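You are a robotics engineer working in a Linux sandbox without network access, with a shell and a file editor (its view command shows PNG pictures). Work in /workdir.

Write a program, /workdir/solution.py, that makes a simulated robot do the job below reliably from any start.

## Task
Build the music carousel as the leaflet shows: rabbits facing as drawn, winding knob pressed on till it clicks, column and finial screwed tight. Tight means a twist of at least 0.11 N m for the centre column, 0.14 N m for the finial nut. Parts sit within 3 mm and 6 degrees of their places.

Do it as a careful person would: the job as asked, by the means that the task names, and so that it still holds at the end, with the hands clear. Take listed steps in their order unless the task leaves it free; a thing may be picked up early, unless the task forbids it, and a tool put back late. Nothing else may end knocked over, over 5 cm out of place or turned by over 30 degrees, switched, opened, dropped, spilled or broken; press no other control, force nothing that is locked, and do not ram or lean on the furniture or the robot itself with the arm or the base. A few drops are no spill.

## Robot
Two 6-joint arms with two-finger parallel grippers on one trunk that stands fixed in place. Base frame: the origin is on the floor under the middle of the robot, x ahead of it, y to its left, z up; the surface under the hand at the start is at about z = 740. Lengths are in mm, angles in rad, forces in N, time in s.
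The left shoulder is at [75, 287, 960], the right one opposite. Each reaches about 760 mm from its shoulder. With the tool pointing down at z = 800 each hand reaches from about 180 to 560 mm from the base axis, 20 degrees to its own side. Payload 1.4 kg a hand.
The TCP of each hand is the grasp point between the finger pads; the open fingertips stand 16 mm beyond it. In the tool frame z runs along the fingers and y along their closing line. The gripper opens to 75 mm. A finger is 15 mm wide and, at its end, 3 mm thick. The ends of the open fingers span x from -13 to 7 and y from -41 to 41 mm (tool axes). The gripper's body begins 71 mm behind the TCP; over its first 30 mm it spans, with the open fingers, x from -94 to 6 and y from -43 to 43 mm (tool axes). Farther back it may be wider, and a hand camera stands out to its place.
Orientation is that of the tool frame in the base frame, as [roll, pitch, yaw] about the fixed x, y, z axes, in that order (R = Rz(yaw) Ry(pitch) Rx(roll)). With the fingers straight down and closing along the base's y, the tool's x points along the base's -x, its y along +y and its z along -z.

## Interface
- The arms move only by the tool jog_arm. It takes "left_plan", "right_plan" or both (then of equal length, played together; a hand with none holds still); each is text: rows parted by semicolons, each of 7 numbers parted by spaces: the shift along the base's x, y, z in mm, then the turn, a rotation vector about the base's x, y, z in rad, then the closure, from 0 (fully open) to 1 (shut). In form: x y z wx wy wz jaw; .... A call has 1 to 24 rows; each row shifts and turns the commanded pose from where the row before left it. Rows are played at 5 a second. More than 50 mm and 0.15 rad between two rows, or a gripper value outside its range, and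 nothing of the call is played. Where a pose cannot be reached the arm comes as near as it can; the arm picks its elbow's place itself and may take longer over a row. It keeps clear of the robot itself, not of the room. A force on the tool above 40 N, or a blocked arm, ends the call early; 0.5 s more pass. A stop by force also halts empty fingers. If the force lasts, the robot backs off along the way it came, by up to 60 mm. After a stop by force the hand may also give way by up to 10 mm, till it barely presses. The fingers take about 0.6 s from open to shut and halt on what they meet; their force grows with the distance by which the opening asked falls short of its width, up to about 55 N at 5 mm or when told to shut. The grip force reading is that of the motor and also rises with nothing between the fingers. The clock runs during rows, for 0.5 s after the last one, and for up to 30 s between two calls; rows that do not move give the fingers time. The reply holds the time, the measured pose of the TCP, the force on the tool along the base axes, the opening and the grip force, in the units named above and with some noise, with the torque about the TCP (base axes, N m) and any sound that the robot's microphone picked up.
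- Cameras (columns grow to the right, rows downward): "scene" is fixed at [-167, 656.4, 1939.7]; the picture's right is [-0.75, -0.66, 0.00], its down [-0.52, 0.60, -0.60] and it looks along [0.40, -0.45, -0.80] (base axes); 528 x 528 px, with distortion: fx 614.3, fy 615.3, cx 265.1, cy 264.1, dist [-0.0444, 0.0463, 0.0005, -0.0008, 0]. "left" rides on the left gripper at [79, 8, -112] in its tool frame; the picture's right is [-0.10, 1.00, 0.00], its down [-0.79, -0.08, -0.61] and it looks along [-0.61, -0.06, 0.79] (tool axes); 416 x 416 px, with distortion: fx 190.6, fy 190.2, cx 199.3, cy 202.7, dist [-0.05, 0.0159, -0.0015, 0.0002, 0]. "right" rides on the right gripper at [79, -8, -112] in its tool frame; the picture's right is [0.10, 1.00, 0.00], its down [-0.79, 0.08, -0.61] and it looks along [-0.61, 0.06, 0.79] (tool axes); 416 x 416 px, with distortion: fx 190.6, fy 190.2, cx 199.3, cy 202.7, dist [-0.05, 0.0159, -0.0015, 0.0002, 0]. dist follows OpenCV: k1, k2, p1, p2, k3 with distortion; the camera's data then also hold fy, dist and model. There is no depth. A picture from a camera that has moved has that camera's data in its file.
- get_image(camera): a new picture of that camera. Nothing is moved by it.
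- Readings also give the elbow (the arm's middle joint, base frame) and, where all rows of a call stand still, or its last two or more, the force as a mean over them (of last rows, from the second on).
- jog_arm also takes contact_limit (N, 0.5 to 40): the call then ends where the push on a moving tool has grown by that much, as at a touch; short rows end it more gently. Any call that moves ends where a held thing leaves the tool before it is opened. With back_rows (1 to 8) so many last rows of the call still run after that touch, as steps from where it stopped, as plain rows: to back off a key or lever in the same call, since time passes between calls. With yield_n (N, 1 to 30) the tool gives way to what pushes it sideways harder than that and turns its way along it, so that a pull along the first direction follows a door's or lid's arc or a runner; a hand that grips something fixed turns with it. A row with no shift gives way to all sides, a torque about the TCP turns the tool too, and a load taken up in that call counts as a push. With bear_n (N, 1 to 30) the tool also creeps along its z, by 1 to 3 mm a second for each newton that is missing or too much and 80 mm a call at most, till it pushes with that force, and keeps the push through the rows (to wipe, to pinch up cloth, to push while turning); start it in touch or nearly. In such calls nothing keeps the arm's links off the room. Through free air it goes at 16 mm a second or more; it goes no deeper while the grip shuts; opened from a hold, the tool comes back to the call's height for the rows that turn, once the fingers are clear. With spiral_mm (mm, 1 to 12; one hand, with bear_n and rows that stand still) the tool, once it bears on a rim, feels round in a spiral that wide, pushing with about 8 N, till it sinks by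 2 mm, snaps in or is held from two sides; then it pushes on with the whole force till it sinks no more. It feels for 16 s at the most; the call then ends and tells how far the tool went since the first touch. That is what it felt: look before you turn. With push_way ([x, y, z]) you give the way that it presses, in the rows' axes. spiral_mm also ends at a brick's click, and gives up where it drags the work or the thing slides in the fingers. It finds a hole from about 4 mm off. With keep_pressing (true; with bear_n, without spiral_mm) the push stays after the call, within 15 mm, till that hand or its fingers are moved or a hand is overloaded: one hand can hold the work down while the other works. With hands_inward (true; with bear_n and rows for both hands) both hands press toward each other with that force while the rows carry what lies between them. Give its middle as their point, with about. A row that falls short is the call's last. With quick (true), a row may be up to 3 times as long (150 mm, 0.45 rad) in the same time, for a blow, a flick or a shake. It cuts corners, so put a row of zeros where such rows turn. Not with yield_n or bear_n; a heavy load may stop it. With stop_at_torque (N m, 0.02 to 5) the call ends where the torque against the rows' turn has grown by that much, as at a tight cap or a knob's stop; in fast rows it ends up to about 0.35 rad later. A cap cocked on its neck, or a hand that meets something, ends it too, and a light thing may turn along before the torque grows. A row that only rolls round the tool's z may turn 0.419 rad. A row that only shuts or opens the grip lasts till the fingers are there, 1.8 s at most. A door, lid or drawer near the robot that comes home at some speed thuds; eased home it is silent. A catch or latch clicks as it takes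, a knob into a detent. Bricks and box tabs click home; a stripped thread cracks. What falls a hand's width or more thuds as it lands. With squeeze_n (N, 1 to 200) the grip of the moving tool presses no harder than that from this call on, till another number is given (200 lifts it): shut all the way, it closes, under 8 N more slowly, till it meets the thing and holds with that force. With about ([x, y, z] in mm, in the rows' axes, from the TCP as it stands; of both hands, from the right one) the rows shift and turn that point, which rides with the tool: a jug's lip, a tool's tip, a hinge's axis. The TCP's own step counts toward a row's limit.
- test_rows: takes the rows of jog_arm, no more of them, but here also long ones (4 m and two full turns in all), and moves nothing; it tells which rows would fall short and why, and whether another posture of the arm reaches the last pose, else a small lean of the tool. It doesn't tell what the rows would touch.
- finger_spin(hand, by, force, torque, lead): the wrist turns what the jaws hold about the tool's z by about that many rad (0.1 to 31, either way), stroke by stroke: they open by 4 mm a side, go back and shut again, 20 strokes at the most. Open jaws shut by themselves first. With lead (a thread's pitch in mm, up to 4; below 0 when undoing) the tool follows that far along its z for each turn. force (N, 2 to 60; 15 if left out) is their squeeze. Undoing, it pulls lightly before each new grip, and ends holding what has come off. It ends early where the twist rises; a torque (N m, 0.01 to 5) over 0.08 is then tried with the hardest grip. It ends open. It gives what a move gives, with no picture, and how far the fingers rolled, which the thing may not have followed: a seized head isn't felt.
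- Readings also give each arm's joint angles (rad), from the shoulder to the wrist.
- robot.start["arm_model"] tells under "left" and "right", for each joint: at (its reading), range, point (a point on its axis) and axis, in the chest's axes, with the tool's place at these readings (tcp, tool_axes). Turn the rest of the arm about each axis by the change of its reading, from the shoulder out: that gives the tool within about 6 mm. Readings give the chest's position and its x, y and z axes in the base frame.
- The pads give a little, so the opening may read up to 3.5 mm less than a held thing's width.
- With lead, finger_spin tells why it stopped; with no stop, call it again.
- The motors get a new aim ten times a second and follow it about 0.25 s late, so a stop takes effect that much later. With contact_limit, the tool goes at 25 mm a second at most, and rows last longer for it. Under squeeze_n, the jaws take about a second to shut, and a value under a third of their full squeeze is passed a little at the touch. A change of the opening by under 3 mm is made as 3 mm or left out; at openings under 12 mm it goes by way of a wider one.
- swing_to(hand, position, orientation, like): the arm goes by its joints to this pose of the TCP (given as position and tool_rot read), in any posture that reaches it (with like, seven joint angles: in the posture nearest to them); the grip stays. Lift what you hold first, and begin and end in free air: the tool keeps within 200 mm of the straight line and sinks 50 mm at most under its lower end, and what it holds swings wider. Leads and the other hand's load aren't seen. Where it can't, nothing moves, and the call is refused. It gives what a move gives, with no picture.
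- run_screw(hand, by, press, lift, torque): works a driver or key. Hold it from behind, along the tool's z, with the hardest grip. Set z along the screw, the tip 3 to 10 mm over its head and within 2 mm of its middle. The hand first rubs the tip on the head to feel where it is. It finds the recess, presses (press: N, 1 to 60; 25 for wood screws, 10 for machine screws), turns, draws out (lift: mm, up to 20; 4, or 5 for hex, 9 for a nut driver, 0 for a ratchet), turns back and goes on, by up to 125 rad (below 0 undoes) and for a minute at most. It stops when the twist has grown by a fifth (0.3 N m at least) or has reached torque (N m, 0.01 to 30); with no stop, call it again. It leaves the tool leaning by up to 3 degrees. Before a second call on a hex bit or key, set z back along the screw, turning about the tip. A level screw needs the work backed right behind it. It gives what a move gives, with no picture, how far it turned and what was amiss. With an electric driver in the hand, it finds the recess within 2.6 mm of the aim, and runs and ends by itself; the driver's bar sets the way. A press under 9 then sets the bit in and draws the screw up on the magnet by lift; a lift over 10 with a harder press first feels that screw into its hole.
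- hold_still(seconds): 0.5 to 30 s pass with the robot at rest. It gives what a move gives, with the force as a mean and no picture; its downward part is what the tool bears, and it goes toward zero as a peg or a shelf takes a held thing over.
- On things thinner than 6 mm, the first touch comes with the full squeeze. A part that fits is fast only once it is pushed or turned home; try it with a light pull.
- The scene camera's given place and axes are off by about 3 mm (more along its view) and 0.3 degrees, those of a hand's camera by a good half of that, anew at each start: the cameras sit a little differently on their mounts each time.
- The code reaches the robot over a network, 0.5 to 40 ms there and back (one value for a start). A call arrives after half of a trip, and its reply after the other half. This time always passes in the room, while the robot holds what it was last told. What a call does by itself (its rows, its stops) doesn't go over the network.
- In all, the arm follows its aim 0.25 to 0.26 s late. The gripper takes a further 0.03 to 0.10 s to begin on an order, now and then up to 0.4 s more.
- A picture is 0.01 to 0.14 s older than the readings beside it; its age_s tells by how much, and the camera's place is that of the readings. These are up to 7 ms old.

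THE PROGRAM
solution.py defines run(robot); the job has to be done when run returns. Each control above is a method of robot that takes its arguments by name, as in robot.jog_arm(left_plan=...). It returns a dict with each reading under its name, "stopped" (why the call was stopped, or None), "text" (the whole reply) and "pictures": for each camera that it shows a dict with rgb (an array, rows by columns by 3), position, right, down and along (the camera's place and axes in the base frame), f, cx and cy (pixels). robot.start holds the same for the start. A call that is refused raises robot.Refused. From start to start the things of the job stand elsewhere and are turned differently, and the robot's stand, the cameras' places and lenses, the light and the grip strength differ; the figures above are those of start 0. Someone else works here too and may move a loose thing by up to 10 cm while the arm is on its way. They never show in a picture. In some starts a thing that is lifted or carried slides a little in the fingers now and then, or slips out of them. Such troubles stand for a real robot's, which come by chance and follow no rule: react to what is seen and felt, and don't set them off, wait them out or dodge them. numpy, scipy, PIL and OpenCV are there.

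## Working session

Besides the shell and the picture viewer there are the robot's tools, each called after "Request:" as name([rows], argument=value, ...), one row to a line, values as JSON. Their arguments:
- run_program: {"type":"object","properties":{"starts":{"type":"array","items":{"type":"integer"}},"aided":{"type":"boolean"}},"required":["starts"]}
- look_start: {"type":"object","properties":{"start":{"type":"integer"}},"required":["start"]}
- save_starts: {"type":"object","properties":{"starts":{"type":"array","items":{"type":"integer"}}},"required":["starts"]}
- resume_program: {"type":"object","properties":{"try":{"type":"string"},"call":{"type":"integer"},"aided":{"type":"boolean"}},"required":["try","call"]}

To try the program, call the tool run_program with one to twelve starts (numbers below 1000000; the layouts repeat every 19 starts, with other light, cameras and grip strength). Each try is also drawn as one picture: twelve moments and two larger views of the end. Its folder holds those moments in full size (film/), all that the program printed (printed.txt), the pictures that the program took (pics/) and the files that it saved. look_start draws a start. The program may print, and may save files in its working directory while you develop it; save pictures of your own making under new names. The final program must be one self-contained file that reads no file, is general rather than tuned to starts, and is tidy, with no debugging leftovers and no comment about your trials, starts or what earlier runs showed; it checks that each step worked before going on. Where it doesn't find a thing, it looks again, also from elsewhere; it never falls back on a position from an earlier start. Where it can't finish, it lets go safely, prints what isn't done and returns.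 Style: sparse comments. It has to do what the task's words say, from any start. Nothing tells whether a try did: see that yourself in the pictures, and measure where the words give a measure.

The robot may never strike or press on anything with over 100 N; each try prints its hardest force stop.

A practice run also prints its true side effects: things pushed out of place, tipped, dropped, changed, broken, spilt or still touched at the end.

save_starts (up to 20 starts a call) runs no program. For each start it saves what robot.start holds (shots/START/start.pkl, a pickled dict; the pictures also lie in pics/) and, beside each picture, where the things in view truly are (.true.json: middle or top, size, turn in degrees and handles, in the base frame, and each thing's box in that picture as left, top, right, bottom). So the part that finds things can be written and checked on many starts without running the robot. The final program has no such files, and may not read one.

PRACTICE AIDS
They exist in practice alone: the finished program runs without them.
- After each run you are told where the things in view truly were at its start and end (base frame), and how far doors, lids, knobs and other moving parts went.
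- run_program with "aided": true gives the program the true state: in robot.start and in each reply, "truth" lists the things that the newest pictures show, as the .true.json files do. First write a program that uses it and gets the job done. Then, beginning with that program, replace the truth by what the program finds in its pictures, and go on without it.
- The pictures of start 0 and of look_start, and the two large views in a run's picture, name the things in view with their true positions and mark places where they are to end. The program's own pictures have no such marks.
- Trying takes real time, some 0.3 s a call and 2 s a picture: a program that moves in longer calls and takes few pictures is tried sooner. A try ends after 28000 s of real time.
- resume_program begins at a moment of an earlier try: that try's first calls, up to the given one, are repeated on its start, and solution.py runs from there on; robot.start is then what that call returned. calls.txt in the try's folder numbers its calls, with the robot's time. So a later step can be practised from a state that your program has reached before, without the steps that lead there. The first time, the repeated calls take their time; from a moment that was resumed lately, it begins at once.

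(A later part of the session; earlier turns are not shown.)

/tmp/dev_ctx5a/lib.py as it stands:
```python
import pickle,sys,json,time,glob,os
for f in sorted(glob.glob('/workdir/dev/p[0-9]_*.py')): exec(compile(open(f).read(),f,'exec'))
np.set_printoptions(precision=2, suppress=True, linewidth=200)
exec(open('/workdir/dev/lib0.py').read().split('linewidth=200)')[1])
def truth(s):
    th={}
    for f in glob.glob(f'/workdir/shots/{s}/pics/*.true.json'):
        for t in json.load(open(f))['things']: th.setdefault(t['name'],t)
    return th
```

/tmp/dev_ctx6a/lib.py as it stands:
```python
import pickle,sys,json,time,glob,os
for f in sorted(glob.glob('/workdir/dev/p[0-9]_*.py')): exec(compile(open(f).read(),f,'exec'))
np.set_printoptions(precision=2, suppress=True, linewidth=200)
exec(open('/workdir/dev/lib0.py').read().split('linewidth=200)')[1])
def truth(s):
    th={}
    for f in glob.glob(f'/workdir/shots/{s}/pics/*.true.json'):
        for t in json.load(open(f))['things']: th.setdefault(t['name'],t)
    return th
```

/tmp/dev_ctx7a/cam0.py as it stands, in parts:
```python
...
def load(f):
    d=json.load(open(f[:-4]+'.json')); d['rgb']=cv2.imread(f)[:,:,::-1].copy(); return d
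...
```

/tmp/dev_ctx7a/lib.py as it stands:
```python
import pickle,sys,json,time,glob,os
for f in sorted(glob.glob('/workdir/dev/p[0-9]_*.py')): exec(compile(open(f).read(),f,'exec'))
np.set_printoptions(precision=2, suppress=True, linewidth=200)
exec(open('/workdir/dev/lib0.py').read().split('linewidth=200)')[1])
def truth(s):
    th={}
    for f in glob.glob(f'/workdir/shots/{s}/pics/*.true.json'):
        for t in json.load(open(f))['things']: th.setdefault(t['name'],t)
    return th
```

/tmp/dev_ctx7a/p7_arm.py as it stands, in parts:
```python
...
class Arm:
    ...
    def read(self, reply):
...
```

```bash
cd /workdir && dev/L 028 -E "====|DROPP|TROUBLE|GIVEN|sighted|guesses|way |grip|placed|seen" | cut -c1-170
```

```text
[680 0s] ==== step 10 mount rabbit real 0
[680 0s] way rabbit 3.59 right [-14.    0.4   1.    1.2   1.1   0.2  -1.1] [-13.7   1.    0.8   1.3   1.2   0.2  -0.5]
[683 1154s] seen rabbit 0.82 85.65 0.81
[692 1166s] grip 9.2 10 [ 0.89  0.    0.32 -0.14  0.23  0.4 ] 0.67
[694 1169s] DROPPING rabbit row 2 of 24 [ 483.76 -190.29  763.64]
[696 1174s] TROUBLE the rabbit has slipped out
[703 1188s] guesses [(array([ 487., -189.,  750.]), 90), (array([386., -34., 806.]), 0)]
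[705 1194s] sighted rabbit [ 484.91 -189.01  757.4 ] 96.93 0.76 89.8 0.98
[707 1200s] sighted rabbit [ 483.96 -188.83  759.65] 98.94 0.85 98.48 0.98
[707 1200s] way rabbit 13.78 right [ 0.   0.2  0.9  1.5  0.8 -0.   0.1] [-0.  -0.   1.   1.3  0.9 -0.   1.4]
[709 1207s] seen rabbit 0.83 98.98 0.97
[717 1217s] TROUBLE the rabbit isn't between the fingers
[723 1228s] guesses [(array([ 486., -190.,  761.]), 92), (array([ 492., -190.,  750.]), 90), (array([358., -39., 840.]), 90), (array([ 484., -190.,  745.]), 10)]
[725 1234s] sighted rabbit [ 487.32 -191.61  765.14] 99.2 0.79 93.49 0.95
[727 1240s] sighted rabbit [ 487.6  -188.44  764.52] 101.95 0.84 97.69 0.99
[727 1240s] way rabbit 9.18 right [14.   0.2  0.7  1.8  0.4  0.   0.1] [14.   0.2  1.   1.3  0.9  0.2  1.6]
[729 1247s] seen rabbit 0.73 128.54 0.91
[735 1255s] TROUBLE the rabbit isn't between the fingers
[741 1266s] guesses [(array([ 505., -183.,  750.]), 90), (array([388., -34., 806.]), 0), (array([ 484., -190.,  745.]), 15), (array([ 493., -188.,  762.]), 104)]
[743 1272s] sighted rabbit [ 503.07 -183.06  755.88] 94.05 0.76 96.16 0.98
[745 1277s] sighted rabbit [ 502.46 -183.27  757.32] 93.83 0.79 120.34 0.98
[745 1277s] way rabbit 4.4 right [ 0.   0.2  0.9  1.4  0.9 -0.   0. ] [-0.   0.   1.1  1.   1.  -0.   1.4]
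[747 1285s] seen rabbit 0.72 101.51 0.89
[757 1296s] TROUBLE the rabbit isn't between the fingers
[763 1308s] guesses [(array([348., -80., 806.]), 0), (array([ 516., -178.,  750.]), 90), (array([388., -33., 806.]), 0), (array([ 485., -188.,  745.]), 0), (array([ 349.,
[765 1315s] sighted rabbit [347.1  -79.69 805.93] 1.02 0.12 61.31 -0.46
[767 1319s] guesses [(array([387., -34., 806.]), 0), (array([ 516., -181.,  750.]), 90), (array([ 486., -188.,  745.]), 3), (array([ 356., -178.,  740.]), 0), (array([ 50
[769 1327s] sighted rabbit [390.97 -39.06 806.41] 5.84 0.17 63.88 -0.59
[771 1332s] guesses [(array([ 516., -178.,  750.]), 90), (array([ 486., -188.,  745.]), 3), (array([ 352., -171.,  740.]), 0), (array([ 507., -184.,  758.]), 93)]
[773 1337s] sighted rabbit [ 515.34 -178.99  747.33] 75.41 0.72 94.33 0.94
[775 1343s] sighted rabbit [ 514.75 -180.1   748.35] 73.79 0.82 110.29 0.97
[775 1343s] way rabbit 6.66 right [25.   0.3  0.6  1.9  0.2  0.   0. ] [-48.7   0.4   1.    1.5   0.5   0.8  -1.8]
[777 1348s] seen rabbit 0.84 109.23 0.87
[784 1356s] TROUBLE the rabbit isn't between the fingers
[784 1356s] GIVEN UP the rabbit isn't between the fingers
[786 1359s] ==== step 11 mount rabbit real 218
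[786 1359s] way rabbit 3.14 right [-14.   -0.1   0.8   1.5   0.8  -0.2   1.5] [-13.9   0.5   0.8   1.3   1.2  -0.2   0.5]
[789 1366s] seen rabbit 0.94 86.46 1.0
[794 1372s] grip 9.2 10 [-0.06  0.31 -0.08 -0.16 -0.33 -0.24] 0.93
[796 1375s] DROPPING rabbit row 11 of 24 [ 484.47 -254.23  766.48]
[798 1383s] TROUBLE the rabbit has slipped out
[804 1394s] guesses [(array([ 467., -206.,  745.]), 0), (array([ 509., -184.,  745.]), 0)]
[806 1399s] sighted rabbit [ 466.18 -206.49  746.45] 0.78 0.66 95.7 0.84
[808 1405s] sighted rabbit [ 466.2  -205.6   746.58] 0.23 0.76 105.42 0.93
[808 1405s] way rabbit 5.12 right [-13.8   0.    0.8   1.5   0.9  -0.2   1.3] [-13.9   0.5   0.8   1.3   1.2  -0.2   0.5]
[810 1410s] seen rabbit 0.97 107.18 0.99
[817 1418s] grip 9.2 10 [ 0.63 -0.02 -1.29  0.31 -0.33 -0.13] 0.88
[860 1482s] placed rabbit [-0.54 -0.24  0.44  1.43 -0.74 -1.39] 0.66 67.97 0.81
[860 1482s] ==== step 12 mount rabbit real 388
[860 1482s] way rabbit 4.7 right [21.   0.   0.8  1.5  0.8  0.4  1.6] [21.2  0.6  0.6  1.5  0.8 -0.3 -0.9]
[863 1491s] seen rabbit 0.79 120.74 0.82
[869 1498s] grip 9.2 10 [-1.19 -0.23 -0.57  0.1  -0.88 -0.24] 0.48
[869 1498s] DROPPING rabbit row 3 of 5 [ 483.83 -319.35  745.16]
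[872 1505s] TROUBLE the rabbit has slipped out
[878 1517s] guesses [(array([ 484., -320.,  745.]), 3), (array([ 484., -321.,  745.]), 0), (array([ 508., -186.,  745.]), 0)]
[880 1522s] sighted rabbit [ 483.64 -319.58  746.26] 2.32 0.7 86.56 0.94
[882 1528s] sighted rabbit [ 483.72 -319.44  746.61] 1.45 0.78 94.59 0.95
[882 1528s] way rabbit 4.69 right [20.7  0.   0.7  1.6  0.8  0.4  1.6] [21.2  0.6  0.6  1.5  0.8 -0.3 -0.9]
[884 1533s] seen rabbit 0.78 121.58 0.82
[889 1539s] grip 9.2 10 [-2.24  0.12 -0.45 -0.05 -1.83 -0.13] 0.58
[904 1566s] placed rabbit [ 0.02 -0.12  0.63  0.01  0.34  0.13] 0.55 104.77 0.65
[904 1566s] ==== step 13 mount rabbit real 483
[904 1566s] way rabbit 5.78 right [21.  -0.3  0.8  1.4  1.  -0.4 -1.8] [21.   0.9  0.6  1.6  0.8  0.3  0.8]
[906 1574s] seen rabbit 0.66 80.22 0.87
[912 1582s] grip 9.2 10 [-0.33 -0.19  1.28  0.02 -0.44  0.01] 0.45
[914 1585s] DROPPING rabbit row 5 of 24 [ 484.57 -385.66  765.48]
[916 1592s] TROUBLE the rabbit has slipped out
[923 1606s] guesses [(array([ 486., -386.,  750.]), 90), (array([ 514., -184.,  745.]), 0)]
[925 1611s] sighted rabbit [ 484.71 -384.26  758.61] 98.62 0.74 108.19 0.98
[927 1616s] sighted rabbit [ 483.74 -384.19  760.26] 99.5 0.83 104.46 0.97
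[927 1616s] way rabbit 16.56 right [ 0.  -0.2  0.8  1.5  0.8  0.  -0.2] [-0.   0.1  1.2  0.7  1.2 -0.  -0.9]
[929 1624s] seen rabbit 0.79 85.87 0.97
[940 1635s] TROUBLE the rabbit isn't between the fingers
[946 1645s] guesses [(array([ 494., -385.,  750.]), 90), (array([ 488., -386.,  760.]), 101), (array([ 483., -386.,  745.]), 12), (array([ 512., -187.,  745.]), 0)]
[948 1650s] sighted rabbit [ 492.96 -385.51  759.5 ] 99.09 0.78 96.75 0.99
[950 1655s] sighted rabbit [ 491.65 -385.76  762.1 ] 101.76 0.78 111.33 0.94
[950 1655s] way rabbit 12.2 right [34.  -0.3  0.5  2.2 -0.2 -0.2 -0.2] [33.9  0.3  1.2  0.8  1.   0.6  1.3]
[952 1664s] seen rabbit 0.7 145.87 0.84
[966 1679s] TROUBLE the rabbit isn't between the fingers
[972 1691s] guesses [(array([ 501., -384.,  750.]), 90), (array([ 495., -386.,  763.]), 105), (array([ 484., -386.,  745.]), 10), (array([ 420., -184.,  745.]), 0)]
[974 1696s] sighted rabbit [ 498.77 -383.46  756.43] 93.9 0.7 109.94 0.98
[976 1702s] sighted rabbit [ 497.25 -383.95  757.79] 92.0 0.84 130.87 0.91
[976 1702s] way rabbit 5.49 right [ 0.  -0.2  0.9  1.4  0.8  0.  -0.3] [-0.1  0.   1.2  0.9  1.1 -0.   1. ]
[978 1710s] seen rabbit 0.7 101.6 0.95
[984 1717s] TROUBLE the rabbit isn't between the fingers
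[990 1728s] guesses [(array([ 514., -382.,  750.]), 90), (array([ 502., -383.,  759.]), 93), (array([ 484., -386.,  745.]), 9)]
[992 1733s] sighted rabbit [ 511.33 -383.54  756.54] 94.77 0.65 102.3 0.98
[994 1738s] sighted rabbit [ 510.   -383.81  757.48] 92.45 0.83 126.32 0.92
[994 1738s] way rabbit 4.84 right [ 0.  -0.2  0.9  1.3  0.9  0.  -0.2] [-0.1  0.   1.2  0.9  1.1 -0.   1.1]
[996 1746s] seen rabbit 0.71 104.2 0.95
[1010 1762s] TROUBLE the rabbit isn't between the fingers
[1010 1762s] GIVEN UP the rabbit isn't between the fingers
[1012 1765s] ==== step 14 mount pole real 693
[1012 1765s] way pole 0.25 right [6.9 0.3 0.6 1.7 0.7 0.  0. ] [7.1 0.6 0.6 1.4 1.  0.  0.1]
[1014 1767s] seen pole 0.49 46.98 -0.07
[1019 1774s] grip 6.5 7.2 [ 1.59  0.29  0.82  0.21 -0.38  0.14] 0.83
[1021 1776s] DROPPING pole row 1 of 13 [ 419.31 -189.72  764.92]
[1023 1782s] TROUBLE the pole has slipped out
[1029 1793s] guesses [(array([ 418., -190.,  745.]), 17)]
[1031 1797s] sighted pole [ 422.44 -189.76  746.63] 24.28 0.86 25.55 0.26
[1033 1803s] sighted pole [ 421.8  -190.58  748.08] 23.83 0.91 8.32 0.18
[1033 1803s] way pole 0.26 right [30.8  0.3  0.3  2.3  0.   0.1  0.1] [7.  0.6 0.6 1.4 1.  0.  0.1]
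[1035 1807s] seen pole 0.91 49.87 0.42
[1042 1816s] grip 6.6 7.2 [ 0.33  0.12 -0.    0.39 -0.29  1.01] 0.88
[1059 1840s] placed pole [ 0.22  0.05 -2.41 -0.02  2.75 -0.02] 0.85 41.48 0.86
[1059 1840s] ==== step 15 mount pole real 789
[1059 1840s] way pole 0.62 right [6.9 0.1 0.6 1.8 0.7 0.  0.1] [ 7.2  0.8  0.8  1.1  1.1 -0.  -0. ]
[1061 1844s] seen pole 0.97 46.91 0.77
[1066 1850s] grip 6.7 7.2 [-1.2  -0.25 -0.48  0.03 -0.19 -0.18] 0.85
[1068 1853s] DROPPING pole row 2 of 21 [ 418.63 -244.78  765.29]
[1070 1859s] TROUBLE the pole has slipped out
[1076 1869s] guesses [(array([ 418., -245.,  745.]), 9), (array([ 419., -242.,  745.]), 0)]
[1078 1874s] sighted pole [ 420.72 -244.98  744.38] 7.41 0.98 41.99 0.87
[1080 1880s] sighted pole [ 420.76 -246.07  744.04] 7.86 0.97 42.69 0.71
[1080 1880s] way pole 0.64 right [13.7  0.2  0.5  2.   0.5  0.1  0.2] [ 7.2  0.8  0.8  1.1  1.1 -0.  -0. ]
[1082 1883s] seen pole 0.98 45.05 0.83
[1087 1889s] grip 6.6 7.2 [-1.81  0.16  0.12  0.24 -0.58 -0.18] 0.92
[1157 1988s] placed pole [ 0.  0.  0. -0. -0. -0.] 0.02 37.93 0.01
[1157 1988s] TROUBLE the pole has left its seat
[1163 2005s] guesses [(array([469., -88., 744.]), 90)]
[1165 2010s] sighted pole [470.17 -91.33 745.61] 92.19 0.95 19.08 0.52
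[1167 2015s] sighted pole [470.69 -89.48 741.14] 90.92 0.76 17.67 0.16
[1167 2015s] TROUBLE there is no way to carry the pole
[1173 2035s] guesses [(array([471., -92., 741.]), 90), (array([481., -83., 740.]), 0), (array([303.,   6., 792.]), 90)]
[1175 2040s] sighted pole [472.46 -91.31 743.52] 92.38 1.0 40.66 0.95
[1177 2046s] sighted pole [471.56 -90.93 744.4 ] 93.25 0.99 39.55 0.93
[1177 2046s] TROUBLE there is no way to carry the pole
[1182 2061s] guesses [(array([472., -91., 744.]), 93), (array([480., -82., 740.]), 0), (array([300.,   9., 792.]), 90)]
[1184 2065s] sighted pole [471.93 -91.78 744.59] 92.32 1.0 40.66 0.95
[1186 2071s] sighted pole [471.02 -90.71 745.44] 93.61 0.99 39.57 0.95
[1186 2071s] TROUBLE there is no way to carry the pole
[1186 2071s] GIVEN UP there is no way to carry the pole
[1187 2078s] ==== step 16 mount pole real 1179
[1187 2078s] way pole 0.26 right [6.9 0.  0.5 1.8 0.7 0.  0. ] [7.3 0.9 0.6 1.4 1.  0.  0.1]
[1189 2081s] seen pole 0.97 46.29 0.73
[1194 2086s] grip 6.6 7.2 [-1.26  0.03  0.54 -0.21  0.09 -0.35] 0.81
[1196 2089s] DROPPING pole row 10 of 24 [ 419.58 -300.47  765.67]
[1198 2095s] TROUBLE the pole has slipped out
[1204 2106s] guesses [(array([ 422., -260.,  749.]), 90), (array([456.,  52., 744.]), 90)]
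[1206 2110s] sighted pole [ 421.56 -258.27  750.09] 93.73 0.86 51.84 1.0
[1208 2116s] sighted pole [ 420.55 -257.8   750.96] 94.09 0.98 43.88 0.98
[1208 2116s] way pole 15.33 right [ 0.   0.2  0.9  1.4  0.8 -0.  -0.3] [ 0.   0.2  1.   1.2  0.9 -0.  -1.9]
[1210 2127s] seen pole 0.98 66.49 0.97
[1215 2132s] grip 6.8 7.2 [-0.99  0.01  0.18 -0.25 -0.35 -0.28] 0.96
[1230 2156s] way pole 5.36 right [-32.    0.4   1.    1.4   0.6   0.6  -1.8] [62.4  0.2  0.4  2.8 -1.1 -0.3 -0.2]
[1232 2160s] seen pole 0.96 61.95 0.91
[1238 2167s] grip 6.8 7.2 [-0.18  0.58  0.96 -0.35  1.01  0.26] 0.97
[1272 2216s] way pole 0.26 right [ 7.   0.3  0.6  1.7  0.7 -0.   0. ] [ 7.5  0.9  0.6  1.4  1.  -0.  -0.1]
[1275 2223s] seen pole 0.95 45.1 0.65
[1282 2231s] grip 6.8 7.2 [ 0.04 -0.36  0.9   0.58  0.99 -0.01] 0.89
[1298 2256s] placed pole [-0.33 -0.52 -0.08  0.55 -0.69 -0.  ] 0.6 33.18 0.84
```

```bash
cd /workdir && dev/L 028 | awk -F'[][ ]' '($2>=707 && $2<=717) || ($2>=745 && $2<=757) || ($2>=1087 && $2<=1157)' | cut -c1-170; RAW=1 python dev/show.py 028 1.0 4 0 709 713 715 747 751 753 755 777 2>&1 | tail -3
```

```text
[707 1200s] poor case 277.57 123.07
[707 1200s]   stays case 123.07 122.86 277.41 [ 0.07  0.01 -0.   -0.01 -0.   -0.04]
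[707 1200s] sighted rabbit [ 483.96 -188.83  759.65] 98.94 0.85 98.48 0.98
[707 1200s] way rabbit 13.78 right [ 0.   0.2  0.9  1.5  0.8 -0.   0.1] [-0.  -0.   1.   1.3  0.9 -0.   1.4]
[709 1207s] seen rabbit 0.83 98.98 0.97
[714 1213s] align [1.54 0.68 0.8 ]
[716 1215s] align [-0.7  -0.1   0.65]
[717 1217s] TROUBLE the rabbit isn't between the fingers
[745 1277s] poor case 220.6 99.13
[745 1277s]   stays case 99.13 101.51 221.23 [ 0.09 -0.06  0.   -0.01 -0.   -0.06]
[745 1277s] sighted rabbit [ 502.46 -183.27  757.32] 93.83 0.79 120.34 0.98
[745 1277s] way rabbit 4.4 right [ 0.   0.2  0.9  1.4  0.9 -0.   0. ] [-0.   0.   1.1  1.   1.  -0.   1.4]
[747 1285s] seen rabbit 0.72 101.51 0.89
[752 1291s] align [ 1.52  0.42 -0.19]
[756 1294s] align [1.24 0.34 0.01]
[757 1296s] TROUBLE the rabbit isn't between the fingers
[1087 1889s] grip 6.6 7.2 [-1.81  0.16  0.12  0.24 -0.58 -0.18] 0.92
[1089 1892s] held 0.92 49.61 [-0.9   0.41  0.08 -0.32  0.28 -0.01] 6.6
[1091 1897s] held 0.93 45.26 [-1.25  0.47  0.05 -0.38  0.1   0.04] 6.6
[1093 1900s] align [ 0.09 -0.42  1.1 ]
[1094 1904s] entered [-0.03  0.62  6.26] level 10.4
[1096 1905s] down [0.17 0.63 6.86] 0.79
[1100 1909s] align [-0.82 -0.63  0.33]
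[1102 1911s] align [-0.33 -0.58  0.81]
[1103 1914s] entered [-0.34  0.54  5.85] level 8.86
[1104 1918s] jiggled [-0.13  0.87  6.27]
[1105 1918s] down [-0.03  0.76  6.96] 0.59
[1110 1923s] align [0.45 1.39 1.72]
[1112 1925s] align [-0.89 -0.87 -1.65]
[1116 1929s] align [-0.07 -0.62 -0.66]
[1117 1932s] entered [0.49 1.65 6.38] level 8.96
[1118 1936s] jiggled [1.7  1.08 6.03]
[1119 1936s] down [0.85 2.05 6.73] 0.74
[1124 1941s] align [-0.86  0.77  0.2 ]
[1128 1945s] align [-0.18  0.13 -0.9 ]
[1129 1949s] entered [-0.61  0.59  6.44] level 8.73
[1130 1952s] jiggled [-0.07  0.43  6.64]
[1131 1952s] down [0.03 0.83 6.79] 0.88
[1136 1958s] align [-0.13  0.09 -0.63]
[1137 1961s] entered [-1.67  1.3   5.99] level 8.79
[1138 1964s] jiggled [-0.61  1.03  5.95]
[1139 1964s] down [-0.46  1.2   6.53] 0.86
[1142 1968s] align [-0.75 -0.4   0.83]
[1146 1972s] align [-2.4  -1.45  0.34]
[1148 1974s] align [-1.34 -1.38  0.85]
[1149 1978s] entered [-0.36 -3.28 -3.37] level 8.53
[1151 1979s] down [-0.48 -0.69 -3.27] 0.58
[1155 1984s] aside 0.09 43.38 -0.29
[1157 1988s]   stays pole 0.79 2.75 5.52 [ 1.85  0.44 -2.38 -3.35 13.57 -0.11]
[1157 1988s] placed pole [ 0.  0.  0. -0. -0. -0.] 0.02 37.93 0.01
[1157 1988s] TROUBLE the pole has left its seat
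[709, 747, 777]
```

```bash
cd /workdir && cat dev/show.py; grep -n "get_image" runs/028_start2/calls.txt | awk -F: '{print $2}' | awk '$1>=705 && $1<=760 {printf "%s ", $1}'
```

```text
# show.py RUN scale cols crop(0/1) n n n-m ... : pictures with the fitted model drawn in
exec(open('/workdir/dev/lib.py').read())
def stream(f):
    with open(f,'rb') as h:
        while True:
            try: yield pickle.load(h)
            except Exception: return
def rundir(r): return sorted(glob.glob('/workdir/runs/%s*'%r))[0]
def picture(p): return p if np.ndim(p['rgb'])==3 else dict(p,rgb=cv2.imdecode(p['rgb'],1))
def gripper(hand,a):
    s=SIDE[hand]; return [(finger_shape(k,k!=s),a['tool']@at(0,k*a['opening']/2)) for k in (-1,1)]+[(palm_shape(s),a['tool'])]
if __name__=='__main__':
    d=rundir(sys.argv[1]); sc=float(sys.argv[2]); cols=int(sys.argv[3]); crop=int(sys.argv[4]); want=set()
    for x in sys.argv[5:]: want|=set(range(int(x.split('-')[0]),int(x.split('-')[-1])+1))
    calls={c[0]:c for c in stream(d+'/calls.pkl') if c[0] in want}; obs={o[0]:o for o in stream(d+'/obs.pkl') if o[0] in want}; ims=[]
    for n in sorted(obs):
        _,hand,before,cam,st,dt=obs[n]; v=View(picture(calls[n][3]['pictures'][hand]))
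        items=[(SHAPES[k],T) for k,T,_,_ in st['things']]; m=len(items)
        if hand!='scene': items+=gripper(hand,st['arms'][hand])
        e=Edges(v,cam,items,range(m),3); off,w=e.match(v,e.uv,2)
        if os.environ.get('RAW'): e=e.subset(np.arange(0)); w=off=np.zeros(0)
        a=overlay(v,e,w=w*(np.abs(off)<1.1),sc=sc,flip=hand!='scene')
        if hand=='scene': a=cv2.resize(a,(int(416*sc),)*2)
        if crop: a=a[int(160*sc):int(360*sc),int(115*sc):int(315*sc)].copy() if hand!='left' else a[int(160*sc):int(360*sc),int(100*sc):int(300*sc)].copy()
        cv2.putText(a,str(n),(4,16),0,0.55,(0,255,255),2); ims.append(a)
    cv2.imwrite('/workdir/v/a.png',tile(ims,cols)); print(sorted(obs))
705 707 709 714 716 721 723 725 727 729 732 734 739 741 743 745 747 752 756 
```

```bash
cd /workdir && RAW=1 python dev/show.py 028 2.2 4 1 714 716 752 756 1093 1096 1105 1151 && grep -n "pole\|1096" /dev/null; python - <<'EOF'
exec(open('/workdir/dev/lib.py').read())
import pickle
def stream(f):
    with open(f,'rb') as h:
        while True:
            try: yield pickle.load(h)
            except Exception: return
for c in stream('/workdir/runs/028_start2/calls.pkl'):
    if c[0] in (716,717,735,756,757,784,940,966,984,1010): print(c[0],c[1],c[3].get('right_opening'),c[3].get('right_contact_force'),c[3].get('right_position'))
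    if c[0] in (716,756,1093,1096,1105,1119,1151,1155):
        for t in c[3].get('truth',[]):
            if 'pole' in t.get('name','') and c[0]>1000 or ('rabbit' in t.get('name','') and c[0]<1000 and t['middle'][1]>-230): print('   ',c[0],t)
EOF
```

```text
[714, 716, 752, 756, 1093, 1096, 1105, 1151]
716 get_image None None NoneTraceback (most recent call last):
  File "<stdin>", line 12, in <module>
KeyError: 'middle'
```

View /workdir/v/a.png

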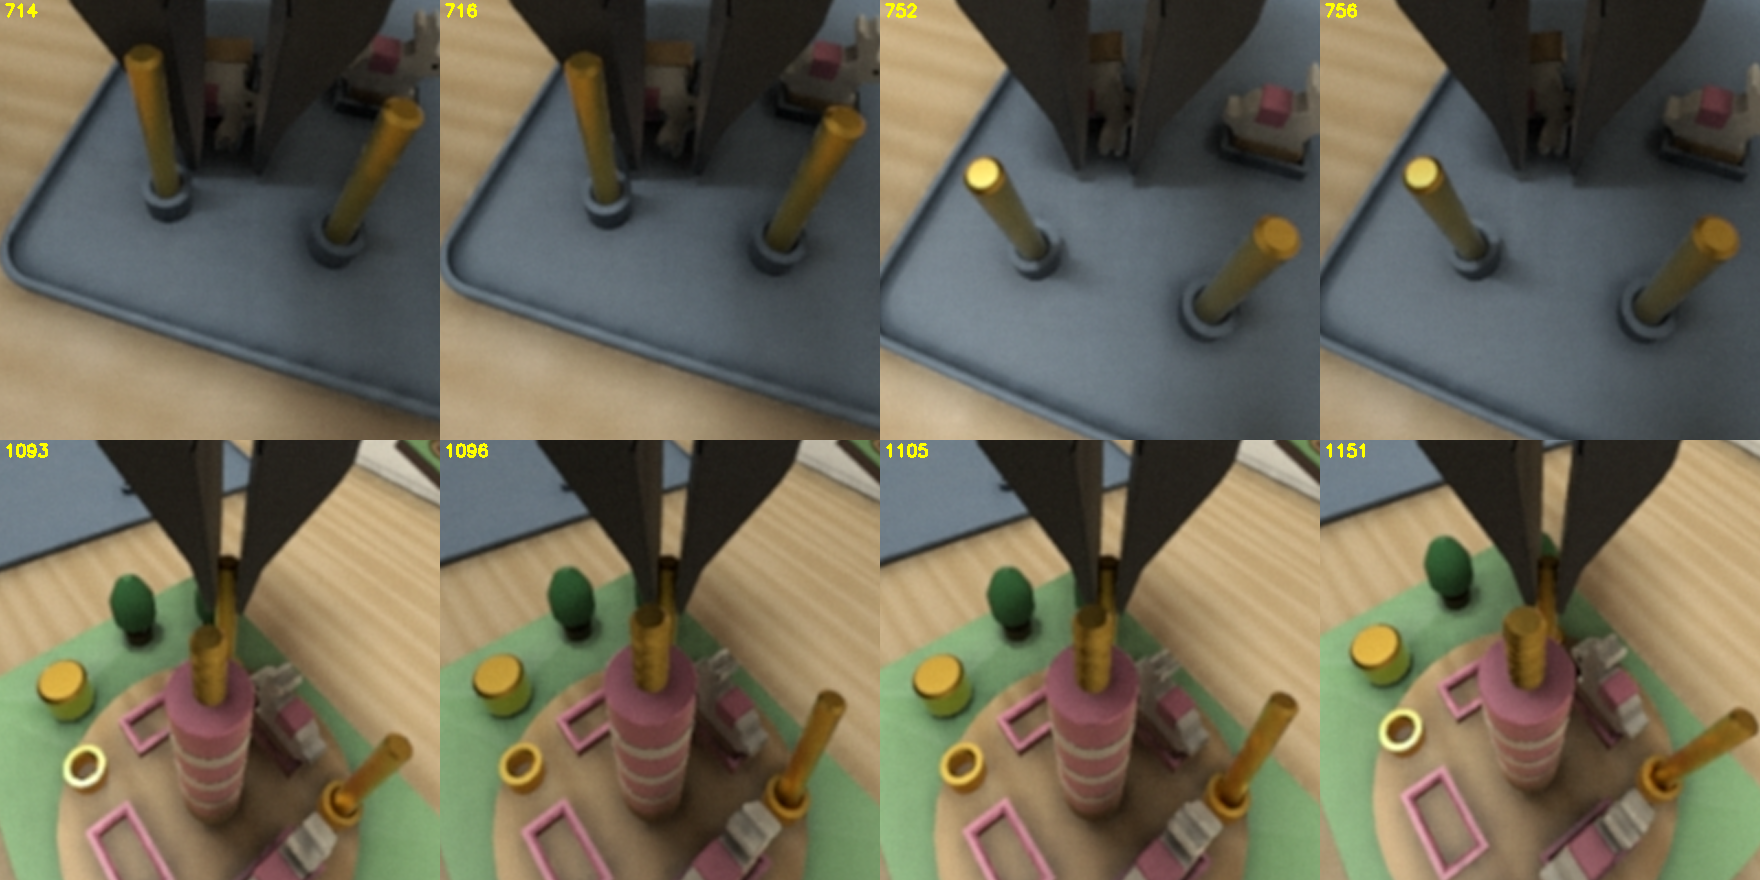

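```bash
cd /workdir && cat dev/tr.py; python dev/tr.py 028 pole 1087-1157 2>&1 | cut -c1-220 | head -50
```

```text
# tr.py RUN word a-b : truth against the estimate for things whose name holds the word
__name__='x'
exec(open('/workdir/dev/show.py').read())
d=rundir(sys.argv[1]); words=sys.argv[2].split(','); a,b=map(int,sys.argv[3].split('-'))
obs={o[0]:o for o in stream(d+'/obs.pkl') if a<=o[0]<=b}
for c in stream(d+'/calls.pkl'):
    if c[0] in obs and c[3].get('truth'):
        tr=c[3]['truth']; tr=tr['things'] if isinstance(tr,dict) else tr
        for w in words:
            for t in tr:
                if w.replace('_',' ') in t['name']:
                    E=[(k,T,s) for k,T,s,_ in obs[c[0]][4]['things'] if w.replace('_',' ') in k]
                    k,T,s=min(E,key=lambda e:norm(apply(e[1],SHAPES[e[0]].ball[0])-t['centre']))
                    print(c[0],t['name'],np.round(t['centre']).astype(int),'yaw',t.get('yaw'),'tilt',t.get('tilt'),'| est-true',apply(T,SHAPES[k].ball[0])-t['centre'],'yaw %.1f tilt %.1f seen %.2f'%(yaw_of(T)/DEG,lean(T)/DEG,s))
1087 brass pole [386 -72 838] yaw -79.0 tilt 3 | est-true [ 2.03 10.01  1.45] yaw -76.4 tilt 3.4 seen 0.00
1087 brass pole [ 409 -255  779] yaw -94.0 tilt 7 | est-true [10.04 12.19 -1.51] yaw -90.5 tilt 8.9 seen 0.92
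1087 brass pole [ 410 -312  779] yaw -92.0 tilt 0 | est-true [ 8.69 12.34 -0.  ] yaw -90.2 tilt 0.1 seen 0.95
1087 brass pole [ 408 -367  779] yaw -92.0 tilt 0 | est-true [10.45 12.41  0.04] yaw -90.2 tilt 0.1 seen 0.94
1089 brass pole [386 -72 838] yaw -79.0 tilt 3 | est-true [ 2.03 10.04  1.45] yaw -76.4 tilt 3.4 seen 0.00
1089 brass pole [ 410 -254  800] yaw -94.0 tilt 7 | est-true [ 9.87 11.76 -1.32] yaw -90.6 tilt 8.0 seen 0.92
1089 brass pole [ 410 -312  779] yaw -92.0 tilt 0 | est-true [ 8.7  12.34 -0.01] yaw -90.2 tilt 0.1 seen 0.95
1089 brass pole [ 408 -367  779] yaw -92.0 tilt 0 | est-true [10.45 12.41  0.03] yaw -90.2 tilt 0.1 seen 0.95
1091 brass pole [386 -72 838] yaw -79.0 tilt 3 | est-true [ 2.83 10.98  0.64] yaw -71.2 tilt 2.6 seen 0.84
1091 brass pole [389  -4 872] yaw -49.0 tilt 2 | est-true [ 1.87 12.58 -1.42] yaw -46.4 tilt 0.2 seen 0.93
1091 brass pole [ 410 -312  779] yaw -92.0 tilt 0 | est-true [ 8.7  12.33 -0.01] yaw -90.2 tilt 0.1 seen 0.00
1091 brass pole [ 408 -367  779] yaw -92.0 tilt 0 | est-true [10.46 12.41  0.03] yaw -90.2 tilt 0.1 seen 0.00
1093 brass pole [386 -72 838] yaw -79.0 tilt 3 | est-true [ 2.89 11.1   0.47] yaw -70.0 tilt 2.5 seen 0.86
1093 brass pole [387  -4 856] yaw -49.0 tilt 2 | est-true [ 2.49 13.39 -2.2 ] yaw -45.9 tilt 0.5 seen 0.89
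1093 brass pole [ 410 -312  779] yaw -92.0 tilt 0 | est-true [ 8.7  12.32 -0.01] yaw -90.2 tilt 0.1 seen 0.00
1093 brass pole [ 408 -367  779] yaw -92.0 tilt 0 | est-true [10.46 12.4   0.03] yaw -90.2 tilt 0.1 seen 0.00
1096 brass pole [388 -68 840] yaw -79.0 tilt 8 | est-true [ 0.85  7.25 -1.52] yaw -70.3 tilt 2.5 seen 0.04
1096 brass pole [387  -3 849] yaw -49.0 tilt 1 | est-true [ 2.49 12.67 -1.64] yaw -45.9 tilt 0.8 seen 0.79
1096 brass pole [ 410 -312  779] yaw -92.0 tilt 0 | est-true [ 8.7  12.31 -0.01] yaw -90.2 tilt 0.1 seen 0.00
1096 brass pole [ 408 -367  779] yaw -92.0 tilt 0 | est-true [10.45 12.39  0.03] yaw -90.2 tilt 0.1 seen 0.00
1100 brass pole [386 -74 839] yaw -81.0 tilt 5 | est-true [ 2.78 13.11 -0.47] yaw -70.6 tilt 2.5 seen 0.15
1100 brass pole [388  -4 855] yaw -49.0 tilt 2 | est-true [ 2.21 13.87 -1.95] yaw -46.0 tilt 0.3 seen 0.87
1100 brass pole [ 410 -312  779] yaw -92.0 tilt 0 | est-true [ 8.7  12.31 -0.01] yaw -90.2 tilt 0.1 seen 0.00
1100 brass pole [ 408 -367  779] yaw -92.0 tilt 0 | est-true [10.46 12.39  0.03] yaw -90.2 tilt 0.1 seen 0.00
1102 brass pole [386 -74 839] yaw -81.0 tilt 5 | est-true [ 2.69 12.97 -0.4 ] yaw -71.2 tilt 2.4 seen 0.32
1102 brass pole [387  -4 854] yaw -49.0 tilt 2 | est-true [ 2.77 13.78 -1.4 ] yaw -46.0 tilt 0.3 seen 0.86
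1102 brass pole [ 410 -312  779] yaw -92.0 tilt 0 | est-true [ 8.7  12.31 -0.01] yaw -90.2 tilt 0.1 seen 0.00
1102 brass pole [ 408 -367  779] yaw -92.0 tilt 0 | est-true [10.46 12.39  0.03] yaw -90.2 tilt 0.1 seen 0.00
1105 brass pole [389 -70 840] yaw -82.0 tilt 8 | est-true [-0.33  9.02 -1.4 ] yaw -71.3 tilt 2.4 seen 0.02
1105 brass pole [387  -3 849] yaw -49.0 tilt 1 | est-true [ 2.32 12.81 -1.49] yaw -46.2 tilt 0.7 seen 0.59
1105 brass pole [ 410 -312  779] yaw -92.0 tilt 0 | est-true [ 8.7  12.31 -0.01] yaw -90.2 tilt 0.1 seen 0.00
1105 brass pole [ 408 -367  779] yaw -92.0 tilt 0 | est-true [10.45 12.39  0.03] yaw -90.2 tilt 0.1 seen 0.00
1110 brass pole [388 -72 839] yaw -83.0 tilt 7 | est-true [ 0.66 11.13 -0.47] yaw -70.5 tilt 2.4 seen 0.45
1110 brass pole [388  -4 854] yaw -48.0 tilt 2 | est-true [ 2.14 12.85 -2.2 ] yaw -45.7 tilt 0.4 seen 0.89
1110 brass pole [ 410 -312  779] yaw -92.0 tilt 0 | est-true [ 8.7  12.31 -0.01] yaw -90.2 tilt 0.1 seen 0.00
1110 brass pole [ 408 -367  779] yaw -92.0 tilt 0 | est-true [10.45 12.38  0.03] yaw -90.2 tilt 0.1 seen 0.00
1112 brass pole [388 -72 839] yaw -83.0 tilt 7 | est-true [ 0.64 11.21 -0.52] yaw -69.9 tilt 2.4 seen 0.48
1112 brass pole [389  -3 857] yaw -48.0 tilt 2 | est-true [ 2.22 13.62 -1.82] yaw -46.0 tilt 1.1 seen 0.83
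1112 brass pole [ 410 -312  779] yaw -92.0 tilt 0 | est-true [ 8.7  12.3  -0.01] yaw -90.2 tilt 0.1 seen 0.00
1112 brass pole [ 408 -367  779] yaw -92.0 tilt 0 | est-true [10.45 12.38  0.03] yaw -90.2 tilt 0.1 seen 0.00
1116 brass pole [388 -72 839] yaw -83.0 tilt 7 | est-true [ 0.64 11.27 -0.56] yaw -69.5 tilt 2.3 seen 0.45
1116 brass pole [388  -4 856] yaw -47.0 tilt 2 | est-true [ 2.49 14.55 -1.79] yaw -45.2 tilt 0.9 seen 0.85
1116 brass pole [ 410 -312  779] yaw -92.0 tilt 0 | est-true [ 8.7  12.31 -0.01] yaw -90.2 tilt 0.1 seen 0.00
1116 brass pole [ 408 -367  779] yaw -92.0 tilt 0 | est-true [10.45 12.38  0.03] yaw -90.2 tilt 0.1 seen 0.00
1119 brass pole [389 -70 840] yaw -83.0 tilt 8 | est-true [-0.34  9.3  -1.57] yaw -69.5 tilt 2.3 seen 0.01
1119 brass pole [387  -3 849] yaw -48.0 tilt 2 | est-true [ 3.15 14.06 -1.69] yaw -46.0 tilt 0.9 seen 0.74
1119 brass pole [ 410 -312  779] yaw -92.0 tilt 0 | est-true [ 8.7  12.31 -0.01] yaw -90.2 tilt 0.1 seen 0.00
1119 brass pole [ 408 -367  779] yaw -92.0 tilt 0 | est-true [10.46 12.39  0.03] yaw -90.2 tilt 0.1 seen 0.00
1124 brass pole [387 -72 839] yaw -83.0 tilt 6 | est-true [ 1.63 11.35 -0.6 ] yaw -69.2 tilt 2.3 seen 0.44
1124 brass pole [387  -6 855] yaw -49.0 tilt 3 | est-true [ 2.26 13.68 -1.88] yaw -47.4 tilt 0.4 seen 0.81
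```

```bash
cd /workdir && python dev/tr.py 028 turntable,column,deck 1040-1157 2>&1 | cut -c1-220 | awk '$1==1042||$1==1055||$1==1059||$1==1091||$1==1093||$1==1096||$1==1102||$1==1105||$1==1128||$1==1131||$1==1148||$1==1151'; python dev/show.py 028 2.6 3 1 1091 1093 1096 1128 1148 1151
```

```text
1042 carousel turntable [352 -35 809] yaw -90.0 tilt 0 | est-true [ 1.76 10.78  0.25] yaw -88.6 tilt 0.3 seen 0.51
1042 centre column [352 -34 867] yaw -18.0 tilt 0 | est-true [ 2.08 10.17 -0.03] yaw 90.9 tilt 0.4 seen 0.45
1042 carousel deck [354 -15 789] yaw -95.0 tilt 0 | est-true [ 0.97 10.99  2.78] yaw -93.9 tilt 0.3 seen 0.99
1055 carousel turntable [353 -34 810] yaw -94.0 tilt 3 | est-true [ 0.33  9.58 -0.66] yaw -88.7 tilt 0.3 seen 0.33
1055 centre column [352 -34 867] yaw -18.0 tilt 0 | est-true [1.61 9.97 0.05] yaw 90.9 tilt 0.4 seen 0.77
1055 carousel deck [354 -15 789] yaw -95.0 tilt 0 | est-true [ 0.53 10.65  2.82] yaw -93.9 tilt 0.2 seen 0.98
1059 carousel turntable [353 -34 810] yaw -94.0 tilt 3 | est-true [ 0.31  9.57 -0.65] yaw -88.7 tilt 0.3 seen 0.39
1059 centre column [352 -34 867] yaw -18.0 tilt 0 | est-true [1.59 9.97 0.05] yaw 90.8 tilt 0.4 seen 0.66
1059 carousel deck [354 -15 789] yaw -95.0 tilt 0 | est-true [ 0.51 10.64  2.83] yaw -93.9 tilt 0.2 seen 0.98
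1091 carousel turntable [353 -34 810] yaw -94.0 tilt 3 | est-true [ 1.14  9.27 -0.66] yaw -90.8 tilt 0.3 seen 0.30
1091 centre column [352 -34 867] yaw -18.0 tilt 0 | est-true [2.41 9.65 0.04] yaw 88.9 tilt 0.4 seen 0.40
1091 carousel deck [354 -15 789] yaw -95.0 tilt 0 | est-true [ 1.02 10.82  2.8 ] yaw -93.9 tilt 0.2 seen 0.98
1093 carousel turntable [353 -34 810] yaw -94.0 tilt 3 | est-true [ 1.19  9.24 -0.65] yaw -91.1 tilt 0.3 seen 0.28
1093 centre column [352 -34 867] yaw -18.0 tilt 0 | est-true [2.44 9.63 0.04] yaw 88.8 tilt 0.4 seen 0.48
1093 carousel deck [354 -15 789] yaw -95.0 tilt 0 | est-true [ 1.07 10.84  2.78] yaw -93.9 tilt 0.2 seen 0.98
1096 carousel turntable [353 -34 810] yaw -93.0 tilt 3 | est-true [ 1.16  9.46 -0.68] yaw -91.0 tilt 0.4 seen 0.61
1096 centre column [353 -34 867] yaw -18.0 tilt 0 | est-true [1.39 9.8  0.02] yaw 89.0 tilt 0.4 seen 0.49
1096 carousel deck [354 -15 789] yaw -95.0 tilt 0 | est-true [ 1.06 10.88  2.76] yaw -93.9 tilt 0.2 seen 0.97
1102 carousel turntable [352 -35 809] yaw -94.0 tilt 2 | est-true [ 2.14 10.43  0.35] yaw -91.2 tilt 0.4 seen 0.38
1102 centre column [352 -34 867] yaw -18.0 tilt 0 | est-true [2.36 9.76 0.04] yaw 88.9 tilt 0.4 seen 0.46
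1102 carousel deck [354 -15 789] yaw -95.0 tilt 0 | est-true [ 1.11 10.88  2.74] yaw -93.8 tilt 0.2 seen 0.99
1105 carousel turntable [353 -34 810] yaw -93.0 tilt 3 | est-true [ 1.13  9.51 -0.65] yaw -91.2 tilt 0.4 seen 0.60
1105 centre column [353 -34 867] yaw -18.0 tilt 0 | est-true [1.34 9.81 0.04] yaw 89.0 tilt 0.4 seen 0.47
1105 carousel deck [354 -15 789] yaw -95.0 tilt 0 | est-true [ 1.1  10.89  2.73] yaw -93.8 tilt 0.2 seen 0.97
1128 carousel turntable [352 -35 809] yaw -95.0 tilt 2 | est-true [ 2.03 10.72  0.35] yaw -91.3 tilt 0.5 seen 0.50
1128 centre column [352 -34 867] yaw -18.0 tilt 0 | est-true [2.21 9.92 0.06] yaw 89.3 tilt 0.3 seen 0.44
1128 carousel deck [354 -15 789] yaw -95.0 tilt 0 | est-true [ 1.05 10.96  2.69] yaw -93.8 tilt 0.2 seen 0.99
1131 carousel turntable [353 -34 810] yaw -94.0 tilt 3 | est-true [ 1.03  9.74 -0.65] yaw -91.3 tilt 0.5 seen 0.52
1131 centre column [353 -34 867] yaw -18.0 tilt 0 | est-true [1.21 9.93 0.06] yaw 89.4 tilt 0.3 seen 0.45
1131 carousel deck [354 -15 789] yaw -95.0 tilt 0 | est-true [ 1.05 10.97  2.68] yaw -93.8 tilt 0.2 seen 0.98
1148 carousel turntable [352 -35 809] yaw -95.0 tilt 2 | est-true [ 1.98 10.86  0.35] yaw -91.4 tilt 0.5 seen 0.46
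1148 centre column [352 -34 867] yaw -18.0 tilt 0 | est-true [ 2.16 10.    0.06] yaw 89.3 tilt 0.3 seen 0.40
1148 carousel deck [354 -15 789] yaw -95.0 tilt 0 | est-true [ 1.02 11.01  2.66] yaw -93.8 tilt 0.2 seen 0.97
1151 carousel turntable [353 -34 810] yaw -95.0 tilt 2 | est-true [ 0.97  9.87 -0.65] yaw -91.5 tilt 0.5 seen 0.30
1151 centre column [352 -34 867] yaw -18.0 tilt 0 | est-true [ 2.15 10.    0.07] yaw 89.2 tilt 0.3 seen 0.41
1151 carousel deck [354 -15 789] yaw -95.0 tilt 0 | est-true [ 1.02 11.    2.65] yaw -93.8 tilt 0.2 seen 0.99
[1091, 1093, 1096, 1128, 1148, 1151]
```

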